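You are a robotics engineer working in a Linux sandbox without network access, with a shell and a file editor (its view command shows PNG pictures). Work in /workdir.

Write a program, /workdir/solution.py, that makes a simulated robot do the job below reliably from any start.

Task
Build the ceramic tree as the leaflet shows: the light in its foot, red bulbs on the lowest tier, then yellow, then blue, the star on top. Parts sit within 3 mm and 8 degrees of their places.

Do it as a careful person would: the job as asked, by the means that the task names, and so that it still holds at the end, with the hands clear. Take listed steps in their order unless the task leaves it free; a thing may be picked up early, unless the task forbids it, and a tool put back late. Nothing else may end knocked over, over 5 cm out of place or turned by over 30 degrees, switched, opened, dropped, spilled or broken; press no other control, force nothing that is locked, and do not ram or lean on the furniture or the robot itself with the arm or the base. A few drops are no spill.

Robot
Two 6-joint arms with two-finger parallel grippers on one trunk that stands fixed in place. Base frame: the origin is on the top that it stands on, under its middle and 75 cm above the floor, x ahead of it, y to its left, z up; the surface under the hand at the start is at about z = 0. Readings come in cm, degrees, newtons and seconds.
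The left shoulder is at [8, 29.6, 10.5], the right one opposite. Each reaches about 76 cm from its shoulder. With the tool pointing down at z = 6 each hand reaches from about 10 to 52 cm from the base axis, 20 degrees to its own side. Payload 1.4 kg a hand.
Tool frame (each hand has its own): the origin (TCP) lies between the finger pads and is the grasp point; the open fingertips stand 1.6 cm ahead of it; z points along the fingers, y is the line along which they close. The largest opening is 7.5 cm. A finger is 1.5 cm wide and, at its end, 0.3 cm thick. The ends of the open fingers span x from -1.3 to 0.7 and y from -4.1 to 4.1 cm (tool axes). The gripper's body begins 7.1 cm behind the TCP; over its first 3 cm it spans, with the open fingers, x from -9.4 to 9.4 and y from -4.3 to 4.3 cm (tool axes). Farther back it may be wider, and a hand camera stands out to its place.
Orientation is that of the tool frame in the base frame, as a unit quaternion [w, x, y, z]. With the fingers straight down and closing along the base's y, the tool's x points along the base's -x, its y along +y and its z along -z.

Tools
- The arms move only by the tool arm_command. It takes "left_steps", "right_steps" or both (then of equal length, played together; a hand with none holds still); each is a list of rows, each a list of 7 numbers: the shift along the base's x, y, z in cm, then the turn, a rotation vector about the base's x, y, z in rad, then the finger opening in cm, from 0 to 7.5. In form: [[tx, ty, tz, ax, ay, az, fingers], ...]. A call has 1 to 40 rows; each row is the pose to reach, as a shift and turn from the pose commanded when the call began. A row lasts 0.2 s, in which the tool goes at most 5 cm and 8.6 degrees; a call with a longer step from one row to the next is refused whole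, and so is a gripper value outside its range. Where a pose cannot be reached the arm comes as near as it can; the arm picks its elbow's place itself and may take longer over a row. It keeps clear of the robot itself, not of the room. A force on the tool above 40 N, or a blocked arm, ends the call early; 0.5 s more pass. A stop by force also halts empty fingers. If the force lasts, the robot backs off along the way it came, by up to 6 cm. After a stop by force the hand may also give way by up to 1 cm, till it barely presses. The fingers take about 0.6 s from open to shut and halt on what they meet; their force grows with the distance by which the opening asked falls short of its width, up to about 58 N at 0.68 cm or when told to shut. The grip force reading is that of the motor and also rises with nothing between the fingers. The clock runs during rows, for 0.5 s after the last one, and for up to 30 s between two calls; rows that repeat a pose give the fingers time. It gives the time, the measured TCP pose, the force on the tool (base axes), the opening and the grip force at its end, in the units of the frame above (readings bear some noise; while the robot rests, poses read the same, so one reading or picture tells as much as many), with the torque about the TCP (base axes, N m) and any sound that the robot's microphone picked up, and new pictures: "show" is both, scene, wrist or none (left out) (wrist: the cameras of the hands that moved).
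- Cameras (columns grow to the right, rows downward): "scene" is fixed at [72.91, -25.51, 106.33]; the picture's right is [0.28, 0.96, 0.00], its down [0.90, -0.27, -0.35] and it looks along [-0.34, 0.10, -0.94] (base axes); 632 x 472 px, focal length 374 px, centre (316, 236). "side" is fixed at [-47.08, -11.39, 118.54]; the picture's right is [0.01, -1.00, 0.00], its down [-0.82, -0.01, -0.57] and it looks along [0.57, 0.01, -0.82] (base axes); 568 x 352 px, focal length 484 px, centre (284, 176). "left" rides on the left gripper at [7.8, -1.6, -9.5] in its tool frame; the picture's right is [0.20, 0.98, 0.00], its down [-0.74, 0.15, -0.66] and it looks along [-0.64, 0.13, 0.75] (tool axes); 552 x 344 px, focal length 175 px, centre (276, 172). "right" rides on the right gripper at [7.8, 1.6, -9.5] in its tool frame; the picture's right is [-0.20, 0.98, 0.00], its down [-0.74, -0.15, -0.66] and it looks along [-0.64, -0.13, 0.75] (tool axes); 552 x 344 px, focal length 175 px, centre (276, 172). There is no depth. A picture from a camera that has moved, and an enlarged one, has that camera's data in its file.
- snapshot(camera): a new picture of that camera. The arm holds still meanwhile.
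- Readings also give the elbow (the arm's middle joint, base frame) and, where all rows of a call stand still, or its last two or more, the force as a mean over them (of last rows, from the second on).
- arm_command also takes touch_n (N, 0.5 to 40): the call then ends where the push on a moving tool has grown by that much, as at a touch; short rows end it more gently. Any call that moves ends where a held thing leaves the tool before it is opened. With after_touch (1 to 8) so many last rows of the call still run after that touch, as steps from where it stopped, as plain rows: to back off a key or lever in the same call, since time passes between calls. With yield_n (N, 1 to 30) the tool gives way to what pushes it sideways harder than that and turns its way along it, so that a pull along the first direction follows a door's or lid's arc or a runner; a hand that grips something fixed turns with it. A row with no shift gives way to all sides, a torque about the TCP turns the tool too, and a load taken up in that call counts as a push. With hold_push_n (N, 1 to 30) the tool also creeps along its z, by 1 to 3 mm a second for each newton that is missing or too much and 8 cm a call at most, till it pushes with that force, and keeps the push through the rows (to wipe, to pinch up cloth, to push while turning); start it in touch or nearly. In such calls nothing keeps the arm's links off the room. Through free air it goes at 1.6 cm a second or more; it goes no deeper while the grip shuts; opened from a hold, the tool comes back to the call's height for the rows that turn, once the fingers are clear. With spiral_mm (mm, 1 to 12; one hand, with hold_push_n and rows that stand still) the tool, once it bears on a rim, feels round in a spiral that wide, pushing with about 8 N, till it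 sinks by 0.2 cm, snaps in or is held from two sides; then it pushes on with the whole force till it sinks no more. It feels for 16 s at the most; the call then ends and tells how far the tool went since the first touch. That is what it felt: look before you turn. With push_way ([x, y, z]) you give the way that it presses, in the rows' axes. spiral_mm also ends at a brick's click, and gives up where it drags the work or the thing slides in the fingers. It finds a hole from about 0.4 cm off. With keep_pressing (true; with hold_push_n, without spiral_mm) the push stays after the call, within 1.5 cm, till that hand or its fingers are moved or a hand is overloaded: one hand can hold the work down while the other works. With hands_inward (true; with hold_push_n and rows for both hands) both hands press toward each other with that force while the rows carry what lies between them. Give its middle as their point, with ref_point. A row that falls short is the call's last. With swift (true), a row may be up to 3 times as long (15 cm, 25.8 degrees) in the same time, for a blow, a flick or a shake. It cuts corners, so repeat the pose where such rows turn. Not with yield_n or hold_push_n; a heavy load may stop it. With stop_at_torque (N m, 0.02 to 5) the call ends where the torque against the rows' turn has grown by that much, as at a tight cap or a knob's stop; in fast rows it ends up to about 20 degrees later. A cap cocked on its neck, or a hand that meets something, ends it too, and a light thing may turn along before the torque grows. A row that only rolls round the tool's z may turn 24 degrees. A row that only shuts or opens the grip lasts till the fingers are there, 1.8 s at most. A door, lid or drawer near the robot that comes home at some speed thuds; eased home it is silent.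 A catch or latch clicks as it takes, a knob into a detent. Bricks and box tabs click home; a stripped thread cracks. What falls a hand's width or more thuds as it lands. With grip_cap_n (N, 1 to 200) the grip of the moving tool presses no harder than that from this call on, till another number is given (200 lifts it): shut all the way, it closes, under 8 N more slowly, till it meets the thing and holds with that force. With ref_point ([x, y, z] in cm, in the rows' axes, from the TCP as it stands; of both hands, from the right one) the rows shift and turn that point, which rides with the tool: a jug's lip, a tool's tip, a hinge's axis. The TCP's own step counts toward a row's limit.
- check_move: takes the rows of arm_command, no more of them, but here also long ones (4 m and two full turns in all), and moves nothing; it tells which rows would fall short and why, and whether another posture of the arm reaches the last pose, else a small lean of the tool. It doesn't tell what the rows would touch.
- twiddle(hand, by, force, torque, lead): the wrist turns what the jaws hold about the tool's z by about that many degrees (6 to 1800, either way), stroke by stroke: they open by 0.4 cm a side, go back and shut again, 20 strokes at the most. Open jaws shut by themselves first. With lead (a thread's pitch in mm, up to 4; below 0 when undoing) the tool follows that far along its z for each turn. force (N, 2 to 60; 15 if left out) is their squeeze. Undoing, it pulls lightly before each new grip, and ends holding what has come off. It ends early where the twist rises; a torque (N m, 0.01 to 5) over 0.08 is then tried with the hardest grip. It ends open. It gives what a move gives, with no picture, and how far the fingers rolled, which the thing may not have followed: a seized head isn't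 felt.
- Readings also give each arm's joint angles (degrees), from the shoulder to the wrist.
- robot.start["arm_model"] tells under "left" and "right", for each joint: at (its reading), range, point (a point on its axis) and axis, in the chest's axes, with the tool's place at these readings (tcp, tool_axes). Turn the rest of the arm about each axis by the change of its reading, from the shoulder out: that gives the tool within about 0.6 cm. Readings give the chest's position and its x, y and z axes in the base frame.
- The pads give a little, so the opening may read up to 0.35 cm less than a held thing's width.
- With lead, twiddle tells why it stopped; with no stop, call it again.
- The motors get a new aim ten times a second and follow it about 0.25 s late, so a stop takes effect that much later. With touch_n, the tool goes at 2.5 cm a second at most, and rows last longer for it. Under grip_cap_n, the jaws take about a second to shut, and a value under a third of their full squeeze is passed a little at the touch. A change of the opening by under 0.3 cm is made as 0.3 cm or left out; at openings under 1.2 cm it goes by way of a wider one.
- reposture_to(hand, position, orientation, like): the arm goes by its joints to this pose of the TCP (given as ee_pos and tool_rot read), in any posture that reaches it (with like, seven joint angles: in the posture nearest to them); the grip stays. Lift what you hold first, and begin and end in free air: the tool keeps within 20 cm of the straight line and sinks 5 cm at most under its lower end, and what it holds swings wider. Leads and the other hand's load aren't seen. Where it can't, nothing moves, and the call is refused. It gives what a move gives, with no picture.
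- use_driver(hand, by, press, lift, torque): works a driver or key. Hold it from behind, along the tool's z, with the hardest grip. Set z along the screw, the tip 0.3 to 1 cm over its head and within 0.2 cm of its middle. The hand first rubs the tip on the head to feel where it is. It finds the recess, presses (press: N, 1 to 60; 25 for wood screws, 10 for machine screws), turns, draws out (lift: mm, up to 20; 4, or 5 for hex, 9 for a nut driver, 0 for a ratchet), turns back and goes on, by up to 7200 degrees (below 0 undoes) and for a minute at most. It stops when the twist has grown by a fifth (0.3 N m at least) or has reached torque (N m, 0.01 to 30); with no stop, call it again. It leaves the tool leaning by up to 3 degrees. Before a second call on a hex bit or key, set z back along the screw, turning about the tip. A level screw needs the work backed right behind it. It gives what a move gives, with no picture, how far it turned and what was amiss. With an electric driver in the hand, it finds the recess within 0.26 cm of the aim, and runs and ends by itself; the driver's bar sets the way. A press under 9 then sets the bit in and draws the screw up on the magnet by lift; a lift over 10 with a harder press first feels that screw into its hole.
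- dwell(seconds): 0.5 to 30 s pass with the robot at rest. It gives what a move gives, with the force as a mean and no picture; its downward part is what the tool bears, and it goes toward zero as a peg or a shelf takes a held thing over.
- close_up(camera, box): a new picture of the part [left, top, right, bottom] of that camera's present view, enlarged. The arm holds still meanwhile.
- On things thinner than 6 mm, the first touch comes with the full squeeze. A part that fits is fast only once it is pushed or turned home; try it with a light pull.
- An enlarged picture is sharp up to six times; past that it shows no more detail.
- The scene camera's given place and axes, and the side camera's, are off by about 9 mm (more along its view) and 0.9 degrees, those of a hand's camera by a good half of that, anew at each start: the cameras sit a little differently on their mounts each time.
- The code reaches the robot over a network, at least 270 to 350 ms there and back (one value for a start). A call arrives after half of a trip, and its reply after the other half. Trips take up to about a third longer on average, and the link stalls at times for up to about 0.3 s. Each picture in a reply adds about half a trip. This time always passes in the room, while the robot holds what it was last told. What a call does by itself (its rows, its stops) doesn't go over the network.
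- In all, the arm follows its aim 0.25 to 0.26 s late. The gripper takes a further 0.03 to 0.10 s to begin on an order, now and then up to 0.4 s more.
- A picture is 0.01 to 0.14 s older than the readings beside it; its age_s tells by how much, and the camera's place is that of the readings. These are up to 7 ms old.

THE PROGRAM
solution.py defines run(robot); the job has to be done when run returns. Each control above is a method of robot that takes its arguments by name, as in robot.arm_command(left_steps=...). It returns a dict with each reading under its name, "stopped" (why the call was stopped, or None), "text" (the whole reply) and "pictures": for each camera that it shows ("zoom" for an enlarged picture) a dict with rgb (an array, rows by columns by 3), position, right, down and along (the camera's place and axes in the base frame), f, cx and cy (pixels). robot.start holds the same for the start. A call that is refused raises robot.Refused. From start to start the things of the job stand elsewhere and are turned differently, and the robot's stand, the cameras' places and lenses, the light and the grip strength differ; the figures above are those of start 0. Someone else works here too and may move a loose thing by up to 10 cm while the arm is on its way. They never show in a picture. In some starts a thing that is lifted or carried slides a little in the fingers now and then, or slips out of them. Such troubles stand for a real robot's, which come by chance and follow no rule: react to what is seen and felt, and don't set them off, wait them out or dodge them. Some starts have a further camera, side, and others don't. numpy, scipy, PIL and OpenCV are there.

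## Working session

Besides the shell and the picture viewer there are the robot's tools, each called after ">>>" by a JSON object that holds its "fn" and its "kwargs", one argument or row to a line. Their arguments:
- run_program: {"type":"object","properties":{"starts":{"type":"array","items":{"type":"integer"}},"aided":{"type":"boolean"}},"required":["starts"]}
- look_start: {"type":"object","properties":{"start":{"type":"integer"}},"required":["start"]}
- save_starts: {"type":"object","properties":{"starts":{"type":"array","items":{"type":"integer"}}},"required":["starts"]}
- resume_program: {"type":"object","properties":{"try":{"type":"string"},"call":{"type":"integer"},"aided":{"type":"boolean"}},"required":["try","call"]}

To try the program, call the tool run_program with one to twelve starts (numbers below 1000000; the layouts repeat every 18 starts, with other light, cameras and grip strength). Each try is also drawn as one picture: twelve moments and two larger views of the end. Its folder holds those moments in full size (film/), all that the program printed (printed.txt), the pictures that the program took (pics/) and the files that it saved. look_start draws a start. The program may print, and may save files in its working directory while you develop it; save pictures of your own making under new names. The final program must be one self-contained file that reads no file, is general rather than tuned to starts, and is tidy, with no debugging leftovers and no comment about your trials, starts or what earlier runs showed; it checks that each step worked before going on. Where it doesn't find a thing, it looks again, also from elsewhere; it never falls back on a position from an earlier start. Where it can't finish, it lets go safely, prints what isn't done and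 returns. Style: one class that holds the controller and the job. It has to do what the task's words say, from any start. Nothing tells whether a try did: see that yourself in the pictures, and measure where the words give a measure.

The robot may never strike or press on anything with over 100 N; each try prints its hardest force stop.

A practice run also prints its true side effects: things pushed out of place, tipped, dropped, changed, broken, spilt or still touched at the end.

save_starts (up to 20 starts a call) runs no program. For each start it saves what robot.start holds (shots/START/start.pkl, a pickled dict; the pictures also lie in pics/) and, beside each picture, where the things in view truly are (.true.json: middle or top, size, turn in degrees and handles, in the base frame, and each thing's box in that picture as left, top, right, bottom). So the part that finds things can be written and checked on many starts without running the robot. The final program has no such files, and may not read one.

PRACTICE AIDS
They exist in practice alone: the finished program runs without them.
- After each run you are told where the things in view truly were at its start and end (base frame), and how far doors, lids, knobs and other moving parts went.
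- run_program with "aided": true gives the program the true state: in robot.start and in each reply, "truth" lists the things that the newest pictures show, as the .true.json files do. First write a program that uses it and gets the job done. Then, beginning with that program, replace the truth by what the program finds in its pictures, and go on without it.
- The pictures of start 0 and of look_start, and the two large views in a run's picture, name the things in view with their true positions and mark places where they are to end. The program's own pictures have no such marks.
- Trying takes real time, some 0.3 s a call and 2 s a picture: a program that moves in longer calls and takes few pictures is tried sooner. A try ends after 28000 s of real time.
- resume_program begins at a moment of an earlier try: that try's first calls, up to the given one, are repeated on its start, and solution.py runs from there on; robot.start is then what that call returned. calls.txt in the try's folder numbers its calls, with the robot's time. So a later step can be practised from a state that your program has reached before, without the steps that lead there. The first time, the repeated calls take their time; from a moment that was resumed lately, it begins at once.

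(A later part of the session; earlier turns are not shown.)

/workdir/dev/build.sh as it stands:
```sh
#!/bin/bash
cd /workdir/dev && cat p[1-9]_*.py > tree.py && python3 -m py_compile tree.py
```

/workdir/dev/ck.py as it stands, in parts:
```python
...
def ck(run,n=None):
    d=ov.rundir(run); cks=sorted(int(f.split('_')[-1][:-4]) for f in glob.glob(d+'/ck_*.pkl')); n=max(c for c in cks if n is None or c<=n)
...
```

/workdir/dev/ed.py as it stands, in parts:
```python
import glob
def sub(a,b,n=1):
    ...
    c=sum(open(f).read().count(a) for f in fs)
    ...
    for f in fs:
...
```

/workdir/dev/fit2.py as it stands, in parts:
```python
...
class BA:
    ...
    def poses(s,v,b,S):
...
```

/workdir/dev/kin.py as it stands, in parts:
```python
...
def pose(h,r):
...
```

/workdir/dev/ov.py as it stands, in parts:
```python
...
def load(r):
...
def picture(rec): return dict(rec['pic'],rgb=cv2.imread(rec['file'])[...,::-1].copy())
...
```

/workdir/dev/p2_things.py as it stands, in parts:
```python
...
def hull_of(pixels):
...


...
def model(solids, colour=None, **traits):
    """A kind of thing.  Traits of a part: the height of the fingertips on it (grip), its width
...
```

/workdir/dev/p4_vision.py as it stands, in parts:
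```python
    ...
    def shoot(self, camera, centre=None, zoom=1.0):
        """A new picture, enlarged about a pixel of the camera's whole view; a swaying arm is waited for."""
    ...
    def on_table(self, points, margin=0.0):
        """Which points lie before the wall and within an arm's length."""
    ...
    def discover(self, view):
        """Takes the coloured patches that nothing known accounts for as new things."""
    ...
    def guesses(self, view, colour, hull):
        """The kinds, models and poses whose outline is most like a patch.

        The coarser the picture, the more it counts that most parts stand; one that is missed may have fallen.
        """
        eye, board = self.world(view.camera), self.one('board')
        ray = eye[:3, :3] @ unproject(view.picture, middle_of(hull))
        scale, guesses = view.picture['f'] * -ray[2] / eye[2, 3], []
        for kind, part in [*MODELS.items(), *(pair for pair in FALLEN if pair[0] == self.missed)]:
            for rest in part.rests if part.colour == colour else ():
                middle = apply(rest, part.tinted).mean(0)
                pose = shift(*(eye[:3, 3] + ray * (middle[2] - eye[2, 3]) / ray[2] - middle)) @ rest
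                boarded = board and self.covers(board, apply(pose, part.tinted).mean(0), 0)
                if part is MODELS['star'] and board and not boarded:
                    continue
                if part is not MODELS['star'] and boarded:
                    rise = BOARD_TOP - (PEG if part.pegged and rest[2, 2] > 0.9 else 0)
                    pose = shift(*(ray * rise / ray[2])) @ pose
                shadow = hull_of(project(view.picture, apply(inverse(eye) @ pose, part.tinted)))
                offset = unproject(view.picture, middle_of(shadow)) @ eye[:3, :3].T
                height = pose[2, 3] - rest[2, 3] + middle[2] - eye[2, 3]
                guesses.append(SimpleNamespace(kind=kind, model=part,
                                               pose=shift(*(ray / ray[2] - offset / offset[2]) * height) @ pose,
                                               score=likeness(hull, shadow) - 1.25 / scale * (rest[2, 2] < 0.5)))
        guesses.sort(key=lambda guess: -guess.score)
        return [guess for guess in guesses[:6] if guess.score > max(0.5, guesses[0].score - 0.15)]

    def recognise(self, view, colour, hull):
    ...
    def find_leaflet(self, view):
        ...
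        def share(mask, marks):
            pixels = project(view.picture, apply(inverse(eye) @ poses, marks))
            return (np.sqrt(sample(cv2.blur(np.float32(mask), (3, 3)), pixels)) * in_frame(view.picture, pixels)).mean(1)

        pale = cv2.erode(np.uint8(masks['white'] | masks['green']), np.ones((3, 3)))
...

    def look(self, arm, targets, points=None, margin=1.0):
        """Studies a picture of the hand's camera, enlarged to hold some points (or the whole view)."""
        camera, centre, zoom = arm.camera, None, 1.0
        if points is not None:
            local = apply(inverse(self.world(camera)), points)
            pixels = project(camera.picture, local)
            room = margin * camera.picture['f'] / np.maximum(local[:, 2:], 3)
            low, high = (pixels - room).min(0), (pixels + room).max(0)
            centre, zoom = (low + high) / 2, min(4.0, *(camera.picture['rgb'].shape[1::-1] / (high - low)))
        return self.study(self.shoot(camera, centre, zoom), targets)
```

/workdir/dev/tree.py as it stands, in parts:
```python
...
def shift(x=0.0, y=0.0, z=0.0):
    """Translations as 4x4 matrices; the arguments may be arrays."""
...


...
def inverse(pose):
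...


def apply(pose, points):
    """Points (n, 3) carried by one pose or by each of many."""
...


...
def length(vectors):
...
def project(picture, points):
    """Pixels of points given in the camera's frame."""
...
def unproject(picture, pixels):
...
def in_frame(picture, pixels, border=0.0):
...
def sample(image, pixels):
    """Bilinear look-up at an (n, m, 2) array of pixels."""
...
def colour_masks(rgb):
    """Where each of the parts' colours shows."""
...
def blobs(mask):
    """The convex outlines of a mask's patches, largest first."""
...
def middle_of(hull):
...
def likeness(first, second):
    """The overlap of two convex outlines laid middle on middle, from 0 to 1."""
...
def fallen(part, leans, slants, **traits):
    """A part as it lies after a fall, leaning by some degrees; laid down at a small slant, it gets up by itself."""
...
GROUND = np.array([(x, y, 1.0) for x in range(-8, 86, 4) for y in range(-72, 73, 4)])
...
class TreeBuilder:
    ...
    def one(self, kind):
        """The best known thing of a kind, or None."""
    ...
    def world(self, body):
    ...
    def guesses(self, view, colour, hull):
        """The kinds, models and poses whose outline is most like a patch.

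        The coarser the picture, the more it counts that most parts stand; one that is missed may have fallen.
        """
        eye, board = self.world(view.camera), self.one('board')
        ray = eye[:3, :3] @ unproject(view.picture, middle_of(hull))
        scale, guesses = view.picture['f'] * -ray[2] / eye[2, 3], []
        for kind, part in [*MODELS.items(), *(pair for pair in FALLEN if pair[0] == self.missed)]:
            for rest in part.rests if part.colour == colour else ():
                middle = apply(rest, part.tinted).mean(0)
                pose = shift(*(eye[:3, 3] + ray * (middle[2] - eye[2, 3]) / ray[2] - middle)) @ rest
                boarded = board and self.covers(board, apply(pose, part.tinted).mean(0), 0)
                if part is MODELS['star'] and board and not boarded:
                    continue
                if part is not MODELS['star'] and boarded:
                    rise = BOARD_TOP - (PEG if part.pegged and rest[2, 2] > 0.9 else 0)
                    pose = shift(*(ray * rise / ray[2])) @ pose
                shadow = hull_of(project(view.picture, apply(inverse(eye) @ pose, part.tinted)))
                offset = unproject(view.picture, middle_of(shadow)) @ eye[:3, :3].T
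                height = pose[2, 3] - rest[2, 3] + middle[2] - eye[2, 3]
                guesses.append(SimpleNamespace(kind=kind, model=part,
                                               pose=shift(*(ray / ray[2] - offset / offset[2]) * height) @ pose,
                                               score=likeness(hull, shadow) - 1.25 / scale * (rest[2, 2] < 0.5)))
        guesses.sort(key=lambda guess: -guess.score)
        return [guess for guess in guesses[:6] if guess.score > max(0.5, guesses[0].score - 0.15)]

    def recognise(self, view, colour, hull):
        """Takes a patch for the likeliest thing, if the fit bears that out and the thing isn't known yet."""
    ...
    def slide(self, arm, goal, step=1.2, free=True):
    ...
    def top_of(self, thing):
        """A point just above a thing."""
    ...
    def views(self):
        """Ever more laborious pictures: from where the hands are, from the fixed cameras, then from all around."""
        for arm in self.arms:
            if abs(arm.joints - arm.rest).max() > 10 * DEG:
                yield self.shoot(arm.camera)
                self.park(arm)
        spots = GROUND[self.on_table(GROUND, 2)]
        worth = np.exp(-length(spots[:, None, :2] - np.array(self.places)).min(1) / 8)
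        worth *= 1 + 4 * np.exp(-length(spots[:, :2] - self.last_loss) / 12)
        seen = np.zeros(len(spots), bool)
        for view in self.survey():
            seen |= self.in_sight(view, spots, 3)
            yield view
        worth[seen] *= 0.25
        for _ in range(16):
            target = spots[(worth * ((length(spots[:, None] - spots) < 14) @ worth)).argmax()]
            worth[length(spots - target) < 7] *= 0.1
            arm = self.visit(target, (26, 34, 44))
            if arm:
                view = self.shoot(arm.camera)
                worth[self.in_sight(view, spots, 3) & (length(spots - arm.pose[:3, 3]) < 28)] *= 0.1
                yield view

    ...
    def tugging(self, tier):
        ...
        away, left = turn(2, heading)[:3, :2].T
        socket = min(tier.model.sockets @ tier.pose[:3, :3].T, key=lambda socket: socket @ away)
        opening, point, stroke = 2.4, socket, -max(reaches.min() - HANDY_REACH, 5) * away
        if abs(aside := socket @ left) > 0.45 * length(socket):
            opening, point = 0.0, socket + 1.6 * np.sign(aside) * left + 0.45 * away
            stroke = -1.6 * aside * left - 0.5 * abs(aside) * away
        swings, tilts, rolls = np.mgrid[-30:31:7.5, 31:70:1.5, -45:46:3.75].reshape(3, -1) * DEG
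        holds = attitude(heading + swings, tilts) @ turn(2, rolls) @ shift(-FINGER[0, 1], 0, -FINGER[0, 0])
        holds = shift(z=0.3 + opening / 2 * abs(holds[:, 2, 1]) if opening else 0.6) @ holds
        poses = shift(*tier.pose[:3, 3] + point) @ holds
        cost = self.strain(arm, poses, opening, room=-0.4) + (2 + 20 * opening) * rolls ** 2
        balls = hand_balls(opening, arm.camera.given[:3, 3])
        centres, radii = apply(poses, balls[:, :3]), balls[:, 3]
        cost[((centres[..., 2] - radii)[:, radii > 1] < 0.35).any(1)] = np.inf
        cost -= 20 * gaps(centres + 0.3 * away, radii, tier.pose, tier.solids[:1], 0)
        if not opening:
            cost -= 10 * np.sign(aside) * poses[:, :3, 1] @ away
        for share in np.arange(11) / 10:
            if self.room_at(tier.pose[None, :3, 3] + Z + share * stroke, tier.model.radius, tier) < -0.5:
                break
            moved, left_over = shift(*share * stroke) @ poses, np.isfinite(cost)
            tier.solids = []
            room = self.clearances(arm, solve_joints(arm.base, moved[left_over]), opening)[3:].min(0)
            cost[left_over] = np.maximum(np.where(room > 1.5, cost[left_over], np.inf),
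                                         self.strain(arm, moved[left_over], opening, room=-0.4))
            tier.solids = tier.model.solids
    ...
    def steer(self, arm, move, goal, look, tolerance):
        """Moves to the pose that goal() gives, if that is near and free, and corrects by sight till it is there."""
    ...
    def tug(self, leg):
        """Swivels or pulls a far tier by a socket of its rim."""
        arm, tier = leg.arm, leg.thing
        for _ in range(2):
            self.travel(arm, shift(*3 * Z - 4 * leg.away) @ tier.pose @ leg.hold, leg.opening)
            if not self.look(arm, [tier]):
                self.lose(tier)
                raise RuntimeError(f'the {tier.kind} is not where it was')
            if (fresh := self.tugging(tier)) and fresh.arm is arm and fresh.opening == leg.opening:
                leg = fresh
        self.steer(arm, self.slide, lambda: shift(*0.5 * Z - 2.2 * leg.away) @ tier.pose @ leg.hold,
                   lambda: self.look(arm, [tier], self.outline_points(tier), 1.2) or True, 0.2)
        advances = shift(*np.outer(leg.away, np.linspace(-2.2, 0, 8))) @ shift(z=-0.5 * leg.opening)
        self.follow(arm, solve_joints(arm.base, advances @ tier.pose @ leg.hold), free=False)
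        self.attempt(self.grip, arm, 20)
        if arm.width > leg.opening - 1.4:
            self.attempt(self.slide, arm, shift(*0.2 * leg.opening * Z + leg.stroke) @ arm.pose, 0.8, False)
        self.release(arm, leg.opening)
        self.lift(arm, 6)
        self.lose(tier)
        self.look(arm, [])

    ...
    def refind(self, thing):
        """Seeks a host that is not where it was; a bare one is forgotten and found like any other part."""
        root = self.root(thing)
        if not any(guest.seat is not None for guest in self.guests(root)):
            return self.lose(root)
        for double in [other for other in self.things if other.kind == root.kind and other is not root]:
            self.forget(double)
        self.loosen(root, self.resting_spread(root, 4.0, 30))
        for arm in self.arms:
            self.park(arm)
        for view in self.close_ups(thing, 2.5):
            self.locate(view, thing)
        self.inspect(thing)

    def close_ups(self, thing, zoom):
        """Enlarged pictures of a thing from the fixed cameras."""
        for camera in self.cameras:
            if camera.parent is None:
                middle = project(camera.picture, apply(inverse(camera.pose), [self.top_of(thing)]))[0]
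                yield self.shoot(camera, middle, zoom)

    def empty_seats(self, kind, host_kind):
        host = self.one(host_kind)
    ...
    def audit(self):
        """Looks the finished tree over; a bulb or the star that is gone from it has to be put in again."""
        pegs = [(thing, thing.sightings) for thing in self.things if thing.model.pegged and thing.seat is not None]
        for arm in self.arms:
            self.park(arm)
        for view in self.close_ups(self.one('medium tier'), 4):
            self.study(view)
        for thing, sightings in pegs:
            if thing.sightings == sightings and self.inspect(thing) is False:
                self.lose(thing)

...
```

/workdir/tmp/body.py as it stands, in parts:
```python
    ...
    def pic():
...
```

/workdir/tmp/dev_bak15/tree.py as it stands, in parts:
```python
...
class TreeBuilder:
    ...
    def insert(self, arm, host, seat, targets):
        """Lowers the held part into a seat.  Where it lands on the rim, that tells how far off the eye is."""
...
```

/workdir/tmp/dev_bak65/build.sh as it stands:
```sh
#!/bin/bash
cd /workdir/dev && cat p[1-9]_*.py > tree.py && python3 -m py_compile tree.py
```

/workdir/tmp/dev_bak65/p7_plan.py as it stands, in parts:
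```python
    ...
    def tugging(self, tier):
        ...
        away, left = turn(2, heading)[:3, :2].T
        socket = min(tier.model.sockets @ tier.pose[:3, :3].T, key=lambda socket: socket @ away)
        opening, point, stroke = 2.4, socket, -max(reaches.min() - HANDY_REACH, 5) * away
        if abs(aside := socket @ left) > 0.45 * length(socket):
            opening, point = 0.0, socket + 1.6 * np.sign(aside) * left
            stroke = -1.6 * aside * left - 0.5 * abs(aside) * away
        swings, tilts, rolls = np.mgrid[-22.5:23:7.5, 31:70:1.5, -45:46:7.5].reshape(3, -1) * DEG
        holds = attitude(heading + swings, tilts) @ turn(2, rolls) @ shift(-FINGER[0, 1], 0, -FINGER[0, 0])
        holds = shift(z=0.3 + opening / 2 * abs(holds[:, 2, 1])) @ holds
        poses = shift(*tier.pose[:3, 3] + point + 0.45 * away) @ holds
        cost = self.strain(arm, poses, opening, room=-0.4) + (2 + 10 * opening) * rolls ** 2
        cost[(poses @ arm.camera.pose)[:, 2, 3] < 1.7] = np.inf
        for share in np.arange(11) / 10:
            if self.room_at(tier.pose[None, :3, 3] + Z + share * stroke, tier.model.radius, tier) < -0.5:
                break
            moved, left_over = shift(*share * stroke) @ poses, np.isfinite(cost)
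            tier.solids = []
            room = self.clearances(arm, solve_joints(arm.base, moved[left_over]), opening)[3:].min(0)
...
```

View /workdir/tmp/m.png

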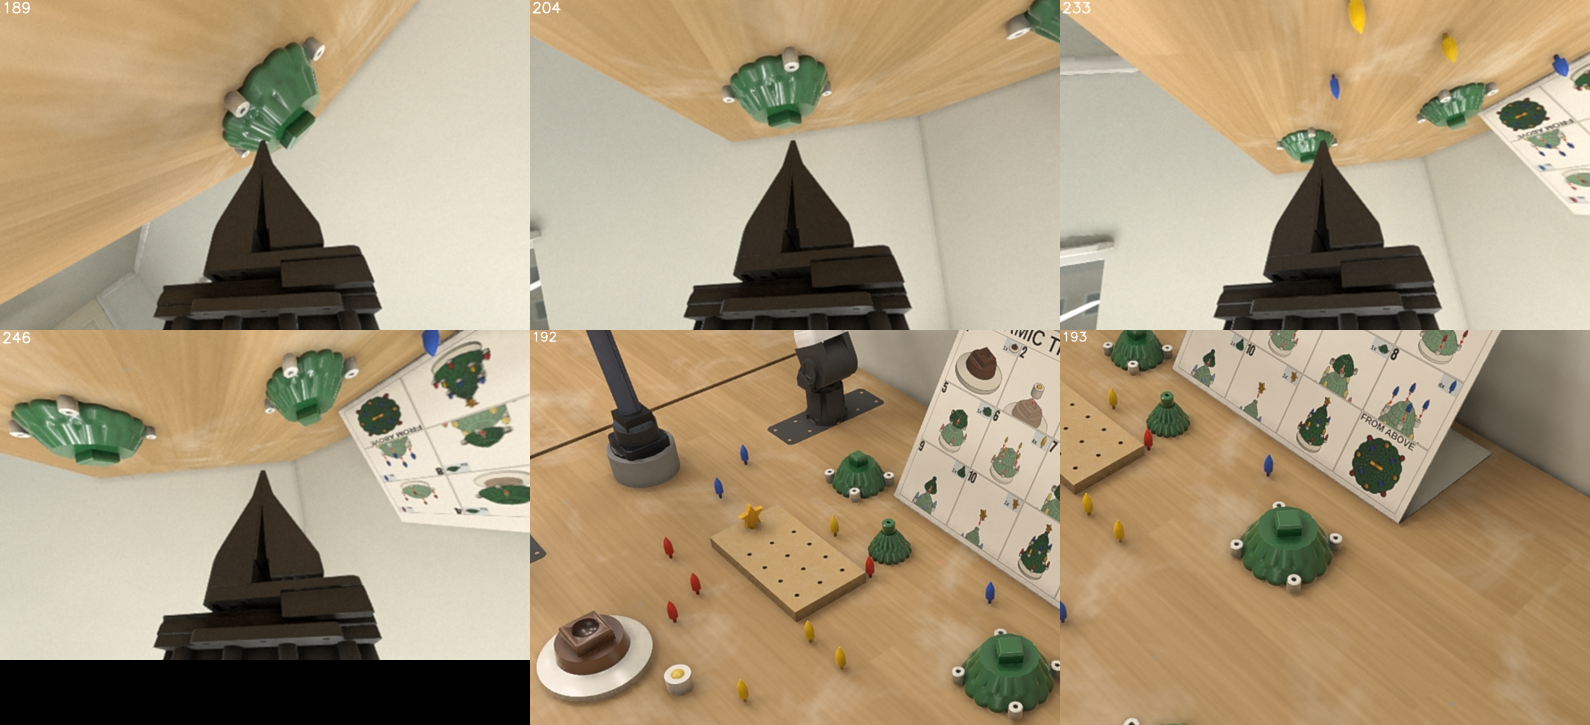

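```bash
cd /workdir; cat dev/ov.py | head -50; cat dev/ck.py; ls runs/071_start293/ck* | tr '\n' ' '; python3 dev/ov.py 71:293 2 780 204 246
```

```text
"""overlay: ov.py run cols width n..."""
import sys; sys.path.insert(0,'/workdir/dev'); sys.path.insert(0,'/workdir')
from tree import *
import pickle,glob,json,os
from mont import mont
def rundir(r):
    r,_,s=str(r).partition(':'); return glob.glob('/workdir/runs/%03d_start%s'%(int(r),s or '*'))[0]
def load(r):
    d=rundir(r); R=pickle.load(open(d+'/recs.pkl','rb')); files=sorted(glob.glob(d+'/pics/*.png'),key=lambda f:(int(os.path.basename(f).split('_')[0]),f))
    files=[f for f in files if not os.path.basename(f).startswith('000')]
    k=len(files)-1
    for rec in R[::-1]:
        j=k
        while j>=0:
            m=json.load(open(files[j][:-3]+'json')) if os.path.exists(files[j][:-3]+'json') else None
            if m is None or (abs(m['f']-rec['pic']['f'])<0.6 and abs(m['cx']-rec['pic']['cx'])<0.6 and np.allclose(m['position'],rec['pic']['position'],atol=0.011)): break
            j-=1
        if j>=0: rec['file']=files[j]; k=j-1
    return {rec['n']:rec for rec in R}
def picture(rec): return dict(rec['pic'],rgb=cv2.imread(rec['file'])[...,::-1].copy())
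def draw(rec,S=2,plain=False):
    p=picture(rec); im=cv2.resize(p['rgb'][...,::-1],None,fx=S,fy=S,interpolation=cv2.INTER_CUBIC)
    for kind,slot,pose,ok,share,*_ in ([] if plain else rec['fits']):
        solids=MODELS[kind].solids if kind!='hand' else fingers(rec['arms'][rec['cam']=='right'][2])+GRIPPER
        for u in outline(p,pose,solids,[]).pixels: cv2.circle(im,tuple(int(v) for v in (u*S-.5)*16),16,(255,255,0) if ok else (255,0,255),-1,cv2.LINE_AA,4)
    cv2.putText(im,str(rec['n']),(4,26),0,1,(255,255,255),2); return im
if __name__=='__main__':
    R=load(sys.argv[1]); mont([draw(R[abs(int(n))],plain=int(n)<0) for n in sys.argv[4:]],'/workdir/tmp/m.png',int(sys.argv[2]),int(sys.argv[3]))
import sys; sys.path[:0]=['/workdir/dev','/workdir']
from harness import *
import ov,glob
def ck(run,n=None):
    d=ov.rundir(run); cks=sorted(int(f.split('_')[-1][:-4]) for f in glob.glob(d+'/ck_*.pkl')); n=max(c for c in cks if n is None or c<=n)
    D=Dev.__new__(Dev); D.f=open(os.devnull,'w'); D.t0=time.time(); D.recs=[]; D.robot=SimpleNamespace(n=n,Refused=Exception); D.restore(d+'/ck_%d.pkl'%n); os.chdir('/workdir/tmp'); return D
def names(D,arm): return ['table','own0','own1']+[t.kind for t in D.things if t is not arm.held]+['keepout','plinth','o0','o1','o2','o3','ohand']
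runs/071_start293/ck_108.pkl runs/071_start293/ck_124.pkl runs/071_start293/ck_150.pkl runs/071_start293/ck_153.pkl runs/071_start293/ck_171.pkl runs/071_start293/ck_189.pkl runs/071_start293/ck_246.pkl runs/071_start293/ck_306.pkl runs/071_start293/ck_32.pkl runs/071_start293/ck_366.pkl runs/071_start293/ck_425.pkl runs/071_start293/ck_56.pkl runs/071_start293/ck_77.pkl runs/071_start293/ck_90.pkl 
```

View /workdir/tmp/m.png

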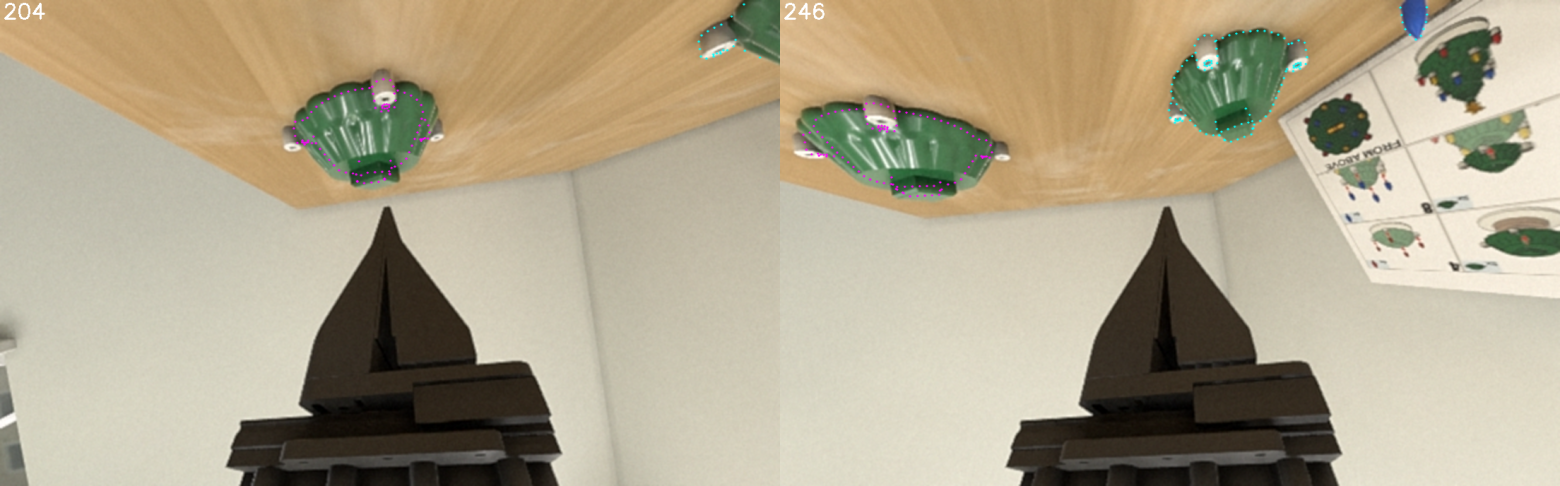

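```bash
cd /workdir; export OMP_NUM_THREADS=1; cat > tmp/t5.py <<'E'
import sys; sys.path.insert(0,'/workdir/dev')
from ck import *
D=ck('71:293',246); R=ov.load('71:293'); rec=R[246]; pic=ov.picture(rec)
arm=D.arms[1]; view=SimpleNamespace(camera=arm.camera,picture=pic,planes={})
print(D.missed, D.world(arm.camera)[:3,3],[t.kind for t in D.things])
m=colour_masks(pic['rgb']*arm.camera.gains)['green']
for h in blobs(m):
    if len(h)>4 and np.ptp(h[:,0])>60:
        print(h.min(0),h.max(0),[(g.kind,round(g.score,2),g.pose[:2,3].round(1)) for g in D.guesses(view,'green',h)])
cv2.imwrite('/workdir/tmp/m.png',np.uint8(m)*255)
E
python3 tmp/t5.py; grep -n "def colour_masks" -A22 dev/p*.py; grep -n "def likeness" -A10 dev/p*.py
```

```text
None [47.83 -5.97 14.34] ['leaflet', 'small tier', 'tip', 'foot', 'light', 'star', 'yellow bulb', 'yellow bulb', 'yellow bulb', 'yellow bulb', 'red bulb', 'red bulb', 'red bulb', 'blue bulb', 'blue bulb', 'blue bulb', 'board', 'red bulb', 'blue bulb', 'medium tier']
[13. 73.] [153. 142.] [('medium tier', np.float64(0.9), array([ 80.1, -18.7])), ('medium tier', np.float64(0.9), array([ 80.2, -18.7])), ('medium tier', np.float64(0.9), array([ 80.2, -18.7])), ('medium tier', np.float64(0.89), array([ 80.2, -18.7])), ('medium tier', np.float64(0.89), array([ 80.2, -18.7])), ('medium tier', np.float64(0.89), array([ 80.2, -18.7]))]
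[278.  21.] [360. 100.] [('small tier', np.float64(0.81), array([66.4, 10.3])), ('small tier', np.float64(0.81), array([66.4, 10.3])), ('small tier', np.float64(0.81), array([66.4, 10.3])), ('small tier', np.float64(0.81), array([66.4, 10.3])), ('small tier', np.float64(0.81), array([66.4, 10.3])), ('small tier', np.float64(0.81), array([66.4, 10.3]))]
dev/p2_things.py:33:def colour_masks(rgb):
dev/p2_things.py-34-    """Where each of the parts' colours shows."""
dev/p2_things.py-35-    red, green, blue = cv2.split(cv2.GaussianBlur(rgb.astype(np.float32), (0, 0), 0.7))
dev/p2_things.py-36-    return {'green': (green > 1.06 * red + 2) & (green > blue),
dev/p2_things.py-37-            'white': (blue > 0.78 * red) & (blue > 100) & (red > 0.95 * green),
dev/p2_things.py-38-            'yellow': (blue < 0.45 * green) & (green > 0.62 * red) & (red > 80),
dev/p2_things.py-39-            'red': (red > 1.75 * green) & (red > 75),
dev/p2_things.py-40-            'blue': (blue > 1.25 * red + 4) & (blue > 1.1 * green + 4)}
dev/p2_things.py-41-
dev/p2_things.py-42-
dev/p2_things.py-43-def white_balance(rgb):
dev/p2_things.py-44-    """Gains that give the table's wood its usual colour."""
dev/p2_things.py-45-    pixels = rgb.reshape(-1, 3)[::7].astype(float)
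dev/p2_things.py-46-    wood = pixels[(pixels[:, 0] > 1.12 * pixels[:, 1]) & (pixels[:, 0] > 1.5 * pixels[:, 2]) & (pixels[:, 0] > 80)]
dev/p2_things.py-47-    return (190, 158, 111) / np.median(wood, 0) if len(wood) > 500 else np.ones(3)
dev/p2_things.py-48-
dev/p2_things.py-49-
dev/p2_things.py-50-def blobs(mask):
dev/p2_things.py-51-    """The convex outlines of a mask's patches, largest first."""
dev/p2_things.py-52-    closed = cv2.morphologyEx(mask.astype(np.uint8), cv2.MORPH_CLOSE, np.ones((3, 3)))
dev/p2_things.py-53-    _, labels, stats, _ = cv2.connectedComponentsWithStats(closed)
dev/p2_things.py-54-    for label in 1 + np.argsort(-stats[1:, 4])[:40]:
dev/p2_things.py-55-        left, top, width, height, area = stats[label]
dev/p2_things.py:70:def likeness(first, second):
dev/p2_things.py-71-    """The overlap of two convex outlines laid middle on middle, from 0 to 1."""
dev/p2_things.py-72-    common = cv2.intersectConvexConvex(first - middle_of(first), second - middle_of(second))[0]
dev/p2_things.py-73-    return common / (cv2.contourArea(first) + cv2.contourArea(second) - common)
dev/p2_things.py-74-
dev/p2_things.py-75-
dev/p2_things.py-76-# ---------------------------------------------------------------- the things
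dev/p2_things.py-77-
dev/p2_things.py-78-SPIGOT, SOCKET_TOP, PEG, BOARD_TOP = 1.6, 1.76, 1.07, 1.7
dev/p2_things.py-79-WALL, TABLE_DEPTH = 21.0, 80.0
dev/p2_things.py-80-GAPE = 1.6
```

```bash
cd /workdir/dev; python3 - <<'E'
from ed import *
sub("""        The coarser the picture, the more it counts that most parts stand; one that is missed may have fallen.
""","""        The coarser the picture, the more it counts that most parts stand; one that is missed is always tried,
        and may have fallen.
""")
sub("""        return [guess for guess in guesses[:6] if guess.score > max(0.5, guesses[0].score - 0.15)]
""","""        sought = [guess for guess in guesses[6:] if guess.kind == self.missed != guesses[0].kind and guess.score > 0.5]
        return [guess for guess in guesses[:6] if guess.score > max(0.5, guesses[0].score - 0.15)] + sought[:6]
""")
sub("""            return (np.sqrt(sample(cv2.blur(np.float32(mask), (3, 3)), pixels)) * in_frame(view.picture, pixels)).mean(1)
""","""            values = np.sqrt(sample(cv2.blur(np.float32(mask), (3, 3)), pixels))
            return (values * in_frame(view.picture, pixels)).mean(1)
""")
sub("""    def close_ups(self, thing, zoom):
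        \"\"\"Enlarged pictures of a thing from the fixed cameras.\"\"\"
        for camera in self.cameras:
            if camera.parent is None:
                middle = project(camera.picture, apply(inverse(camera.pose), [self.top_of(thing)]))[0]
                yield self.shoot(camera, middle, zoom)

""","")
sub("""    def look(self, arm, targets, points=None, margin=1.0):
""","""    def close_ups(self, point, zoom):
        \"\"\"Enlarged pictures of a place from the fixed cameras.\"\"\"
        for camera in self.cameras:
            if camera.parent is None:
                yield self.shoot(camera, project(camera.picture, apply(inverse(camera.pose), [point]))[0], zoom)

    def look(self, arm, targets, points=None, margin=1.0):
""")
sub("self.close_ups(thing, 2.5)","self.close_ups(self.top_of(thing), 2.5)")
sub("self.close_ups(self.one('medium tier'), 4)","self.close_ups(self.top_of(self.one('medium tier')), 4)")
sub("""        spots = GROUND[self.on_table(GROUND, 2)]
        worth = np.exp""","""        yield from self.close_ups(np.r_[self.last_loss, 1], 2.5)
        spots = GROUND[self.on_table(GROUND, 2)]
        worth = np.exp""")
sub("""        holds = shift(z=0.3 + opening / 2 * abs(holds[:, 2, 1]) if opening else 0.6) @ holds
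""","""        holds = shift(z=0.3 + opening / 2 * abs(holds[:, 2, 1])) @ holds
""")
sub("""        if not opening:
            cost -= 10 * np.sign(aside) * poses[:, :3, 1] @ away
""","")
sub("""        arm, tier = leg.arm, leg.thing
        for _ in range(2):
""","""        arm, tier = leg.arm, leg.thing

        def run_up(_, goal):
            self.slide(arm, shift(*2 * Z - 1.5 * leg.away) @ goal, free=False)
            self.slide(arm, goal)

        for _ in range(2):
""")
sub("""        self.steer(arm, self.slide, lambda: shift(*0.5 * Z - 2.2""","""        self.steer(arm, run_up, lambda: shift(*0.5 * Z - 2.2""")
sub("@ shift(z=-0.5 * leg.opening)","@ shift(z=-0.6 - 0.25 * leg.opening)")
E
cd ..; sed -n 5,20p dev/p4_vision.py; bash dev/build.sh; cat >> tmp/t5.py <<'E'
D.missed='large tier'; D.discover(view); print([(t.kind,t.pose[:3,3].round(1)) for t in D.things if 'tier' in t.kind])
E
OMP_NUM_THREADS=1 python3 tmp/t5.py | tail -1; awk 'length>120{print FILENAME": "FNR}' dev/p*.py
```

```text
        """All that may hide something, as (pose, solids) in a body's frame."""
        back = inverse(self.world(frame))
        scene = [(self.world(body), body.solids) for body in self.things + self.arms if body not in without]
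        scene += [pair for arm in self.arms for pair in zip(arm.frames, LIMBS)] + [(np.eye(4), STAND)]
        return [(back @ pose, solids) for pose, solids in scene]

    def snap(self, camera, centre, zoom):
        if zoom < 1.1:
            return self.robot.snapshot(camera=camera.name)['pictures'][camera.name]
        size = np.array(camera.picture['rgb'].shape[1::-1])
        half = size / zoom / 2
        centre = np.clip(centre, half, size - half)
        corners = [int(value) for value in np.r_[centre - half, centre + half].round()]
        return self.robot.close_up(camera=camera.name, box=corners)['pictures']['zoom']

    def shoot(self, camera, centre=None, zoom=1.0):
[('small tier', array([24.5, 22.3,  0. ])), ('medium tier', array([66.9, 10.5, -0. ])), ('large tier', array([ 80.7, -18.4,   0. ]))]
```

View /workdir/tmp/m.png

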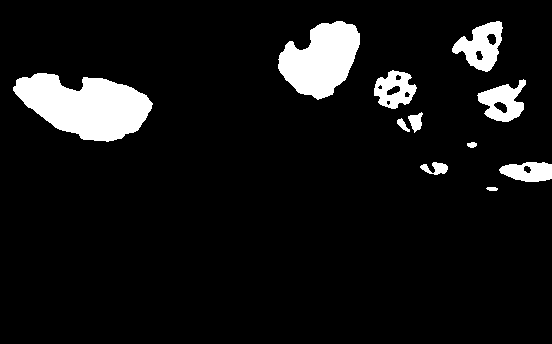

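```bash
cd /workdir; sed -n '/^def model/,/^def /p' dev/p2_things.py; cat >> tmp/t5.py <<'E'
for h in blobs(m):
    if len(h)>4 and np.ptp(h[:,0])>130:
        D.things=[t for t in D.things if t.kind!='large tier']
        for g in D.guesses(view,'green',h)[::3]:
            s=hull_of(project(pic,apply(inverse(D.world(arm.camera))@g.pose,g.model.tinted)))
            print(g.kind,round(g.score,2),s.min(0),s.max(0),cv2.contourArea(s),cv2.contourArea(h), length(g.model.tinted[:,:2]).max())
E
OMP_NUM_THREADS=1 python3 tmp/t5.py | tail -4
```

```text
def model(solids, colour=None, **traits):
    """A kind of thing.  Traits of a part: the height of the fingertips on it (grip), its width
    and the force there, how deep it goes into its seat, the turn after which it looks the same
    (period), how many such turns have to be tried till it fits (keys), the poses in which it is
    found (rests) and those in which it is put on the table (lays).  Its bulk is the size of the
    marks by which it is known in a picture."""
    corners = np.vstack([piece.corners for piece in solids])
    tinted = [piece.corners for piece in solids if piece.paint in (colour, 'crease' if colour == 'green' else 'grey')]
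    traits = {'weight': 0.0, 'period': 0, 'keys': 1, 'parting': GAPE, 'pegged': False, 'seats': {},
              'rests': shift()[None], 'lays': traits.get('rests', shift()[None]), **traits}
    radius = length(corners[:, :2]).max()
    return SimpleNamespace(solids=solids, corners=corners, colour=colour, tinted=np.vstack(tinted) if colour else None,
                           height=corners[:, 2].max(), radius=radius, bulk=radius if colour else 0.3, **traits)


def spigot(half, foot, paint='crease'):
medium tier 0.9 [25.04 77.55] [140.87 139.14] 4820.973881072729 6697.0 5.513037469456624
medium tier 0.9 [24.87 77.51] [140.7  138.68] 4802.668957392714 6697.0 5.513037469456624
large tier 0.68 [12.13 73.79] [153.91 143.17] 6713.358994387469 6697.0 6.8988283087735915
large tier 0.68 [12.64 73.83] [154.21 143.26] 6737.324969000336 6697.0 6.8988283087735915
```

```bash
cd /workdir/dev; python3 - <<'E'
from ed import *
sub("""                shadow = hull_of(project(view.picture, apply(inverse(eye) @ pose, part.tinted)))
                offset = unproject(view.picture, middle_of(shadow)) @ eye[:3, :3].T
                height = pose[2, 3] - rest[2, 3] + middle[2] - eye[2, 3]
                guesses.append(SimpleNamespace(kind=kind, model=part,
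                                               pose=shift(*(ray / ray[2] - offset / offset[2]) * height) @ pose,
                                               score=likeness(hull, shadow) - 1.25 / scale * (rest[2, 2] < 0.5)))
""","""                height = pose[2, 3] - rest[2, 3] + middle[2] - eye[2, 3]
                for _ in range(2):
                    shadow = hull_of(project(view.picture, apply(inverse(eye) @ pose, part.tinted)))
                    offset = unproject(view.picture, middle_of(shadow)) @ eye[:3, :3].T
                    pose = shift(*(ray / ray[2] - offset / offset[2]) * height) @ pose
                guesses.append(SimpleNamespace(kind=kind, model=part, pose=pose,
                                               score=likeness(hull, shadow) - 1.25 / scale * (rest[2, 2] < 0.5)))
""")
E
cd ..; bash dev/build.sh; OMP_NUM_THREADS=1 python3 tmp/t5.py | cut -c1-200 | head -4;  OMP_NUM_THREADS=1 python3 tmp/t4.py; cp runs/071_start293/solution.py solution.py; cat dev/stub.sh
```

```text
None [47.83 -5.97 14.34] ['leaflet', 'small tier', 'tip', 'foot', 'light', 'star', 'yellow bulb', 'yellow bulb', 'yellow bulb', 'yellow bulb', 'red bulb', 'red bulb', 'red bulb', 'blue bulb', 'blue bu
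[13. 73.] [153. 142.] [('large tier', np.float64(0.97), array([ 80.5, -18.5])), ('large tier', np.float64(0.97), array([ 80.5, -18.5])), ('large tier', np.float64(0.97), array([ 80.6, -18.5])), ('larg
[278.  21.] [360. 100.] [('medium tier', np.float64(0.98), array([66.8, 10.4])), ('medium tier', np.float64(0.98), array([66.8, 10.4])), ('medium tier', np.float64(0.98), array([66.8, 10.4])), ('mediu
[('small tier', array([24.5, 22.3,  0. ])), ('medium tier', array([66.9, 10.5, -0. ])), ('large tier', array([ 80.7, -18.4,   0. ]))]
65:185 308 op 0.0 cost -10.0 stroke [-2.94 -4.72 -0.  ] z [-0.63 -0.63 -0.46] fh 55 h 0.54 g 0.93 40.680003454288446 0.2s
65:185 326 op 2.4 cost 10.4 stroke [-8.62  2.44 -0.  ] z [-0.76 -0.38 -0.53] fh 22 h 0.37 g 0.06 30.939720937064457 0.4s
65:185 340 op 2.4 cost 11.9 stroke [-7.46  2.15 -0.  ] z [-0.75 -0.43 -0.51] fh 24 h 0.35 g 0.19 33.804509912718565 0.3s
65:185 368 op 2.4 cost 18.4 stroke [-8.17  2.43 -0.  ] z [-0.7  -0.54 -0.46] fh 35 h 0.41 g 0.32 32.0856365273261 0.2s
65:185 408 op 2.4 cost 27.4 stroke [-8.63  2.62 -0.  ] z [-0.64 -0.64 -0.41] fh 38 h 0.60 g 0.59 34.37746770784939 0.1s
64:167 106 op 0.0 cost -11.0 stroke [-0.91 -8.14 -0.  ] z [-0.6  -0.53 -0.59] fh 43 h 0.69 g 0.98 45.83662361046586 0.7s
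64:167 126 op 2.4 cost -0.7 stroke [-7.26 -1.21 -0.  ] z [-0.76  0.2  -0.62] fh -32 h 1.04 g 0.33 30.36676314193363 1.4s
64:150 117 op 0.0 cost -11.1 stroke [-4.52  6.83  0.  ] z [-0.71  0.47 -0.53] fh -27 h 0.54 g 0.97 38.96113006889598 0.4s
64:150 142 op 0.0 cost -11.3 stroke [-3.36  4.85  0.  ] z [-0.71  0.47 -0.53] fh -27 h 0.55 g 0.68 44.11775022507339 0.6s
64:150 161 op 2.4 cost 0.8 stroke [-9.57 -3.19 -0.  ] z [-0.78  0.26 -0.57] fh -11 h 0.52 g 0.14 36.09634109324186 1.5s
#!/bin/bash
cd /workdir && bash dev/build.sh && cat > solution.py <<F
import sys; sys.path.insert(0,'/workdir/dev')
from harness import *
def run(robot): session(robot,lambda D:D.build())
F
```

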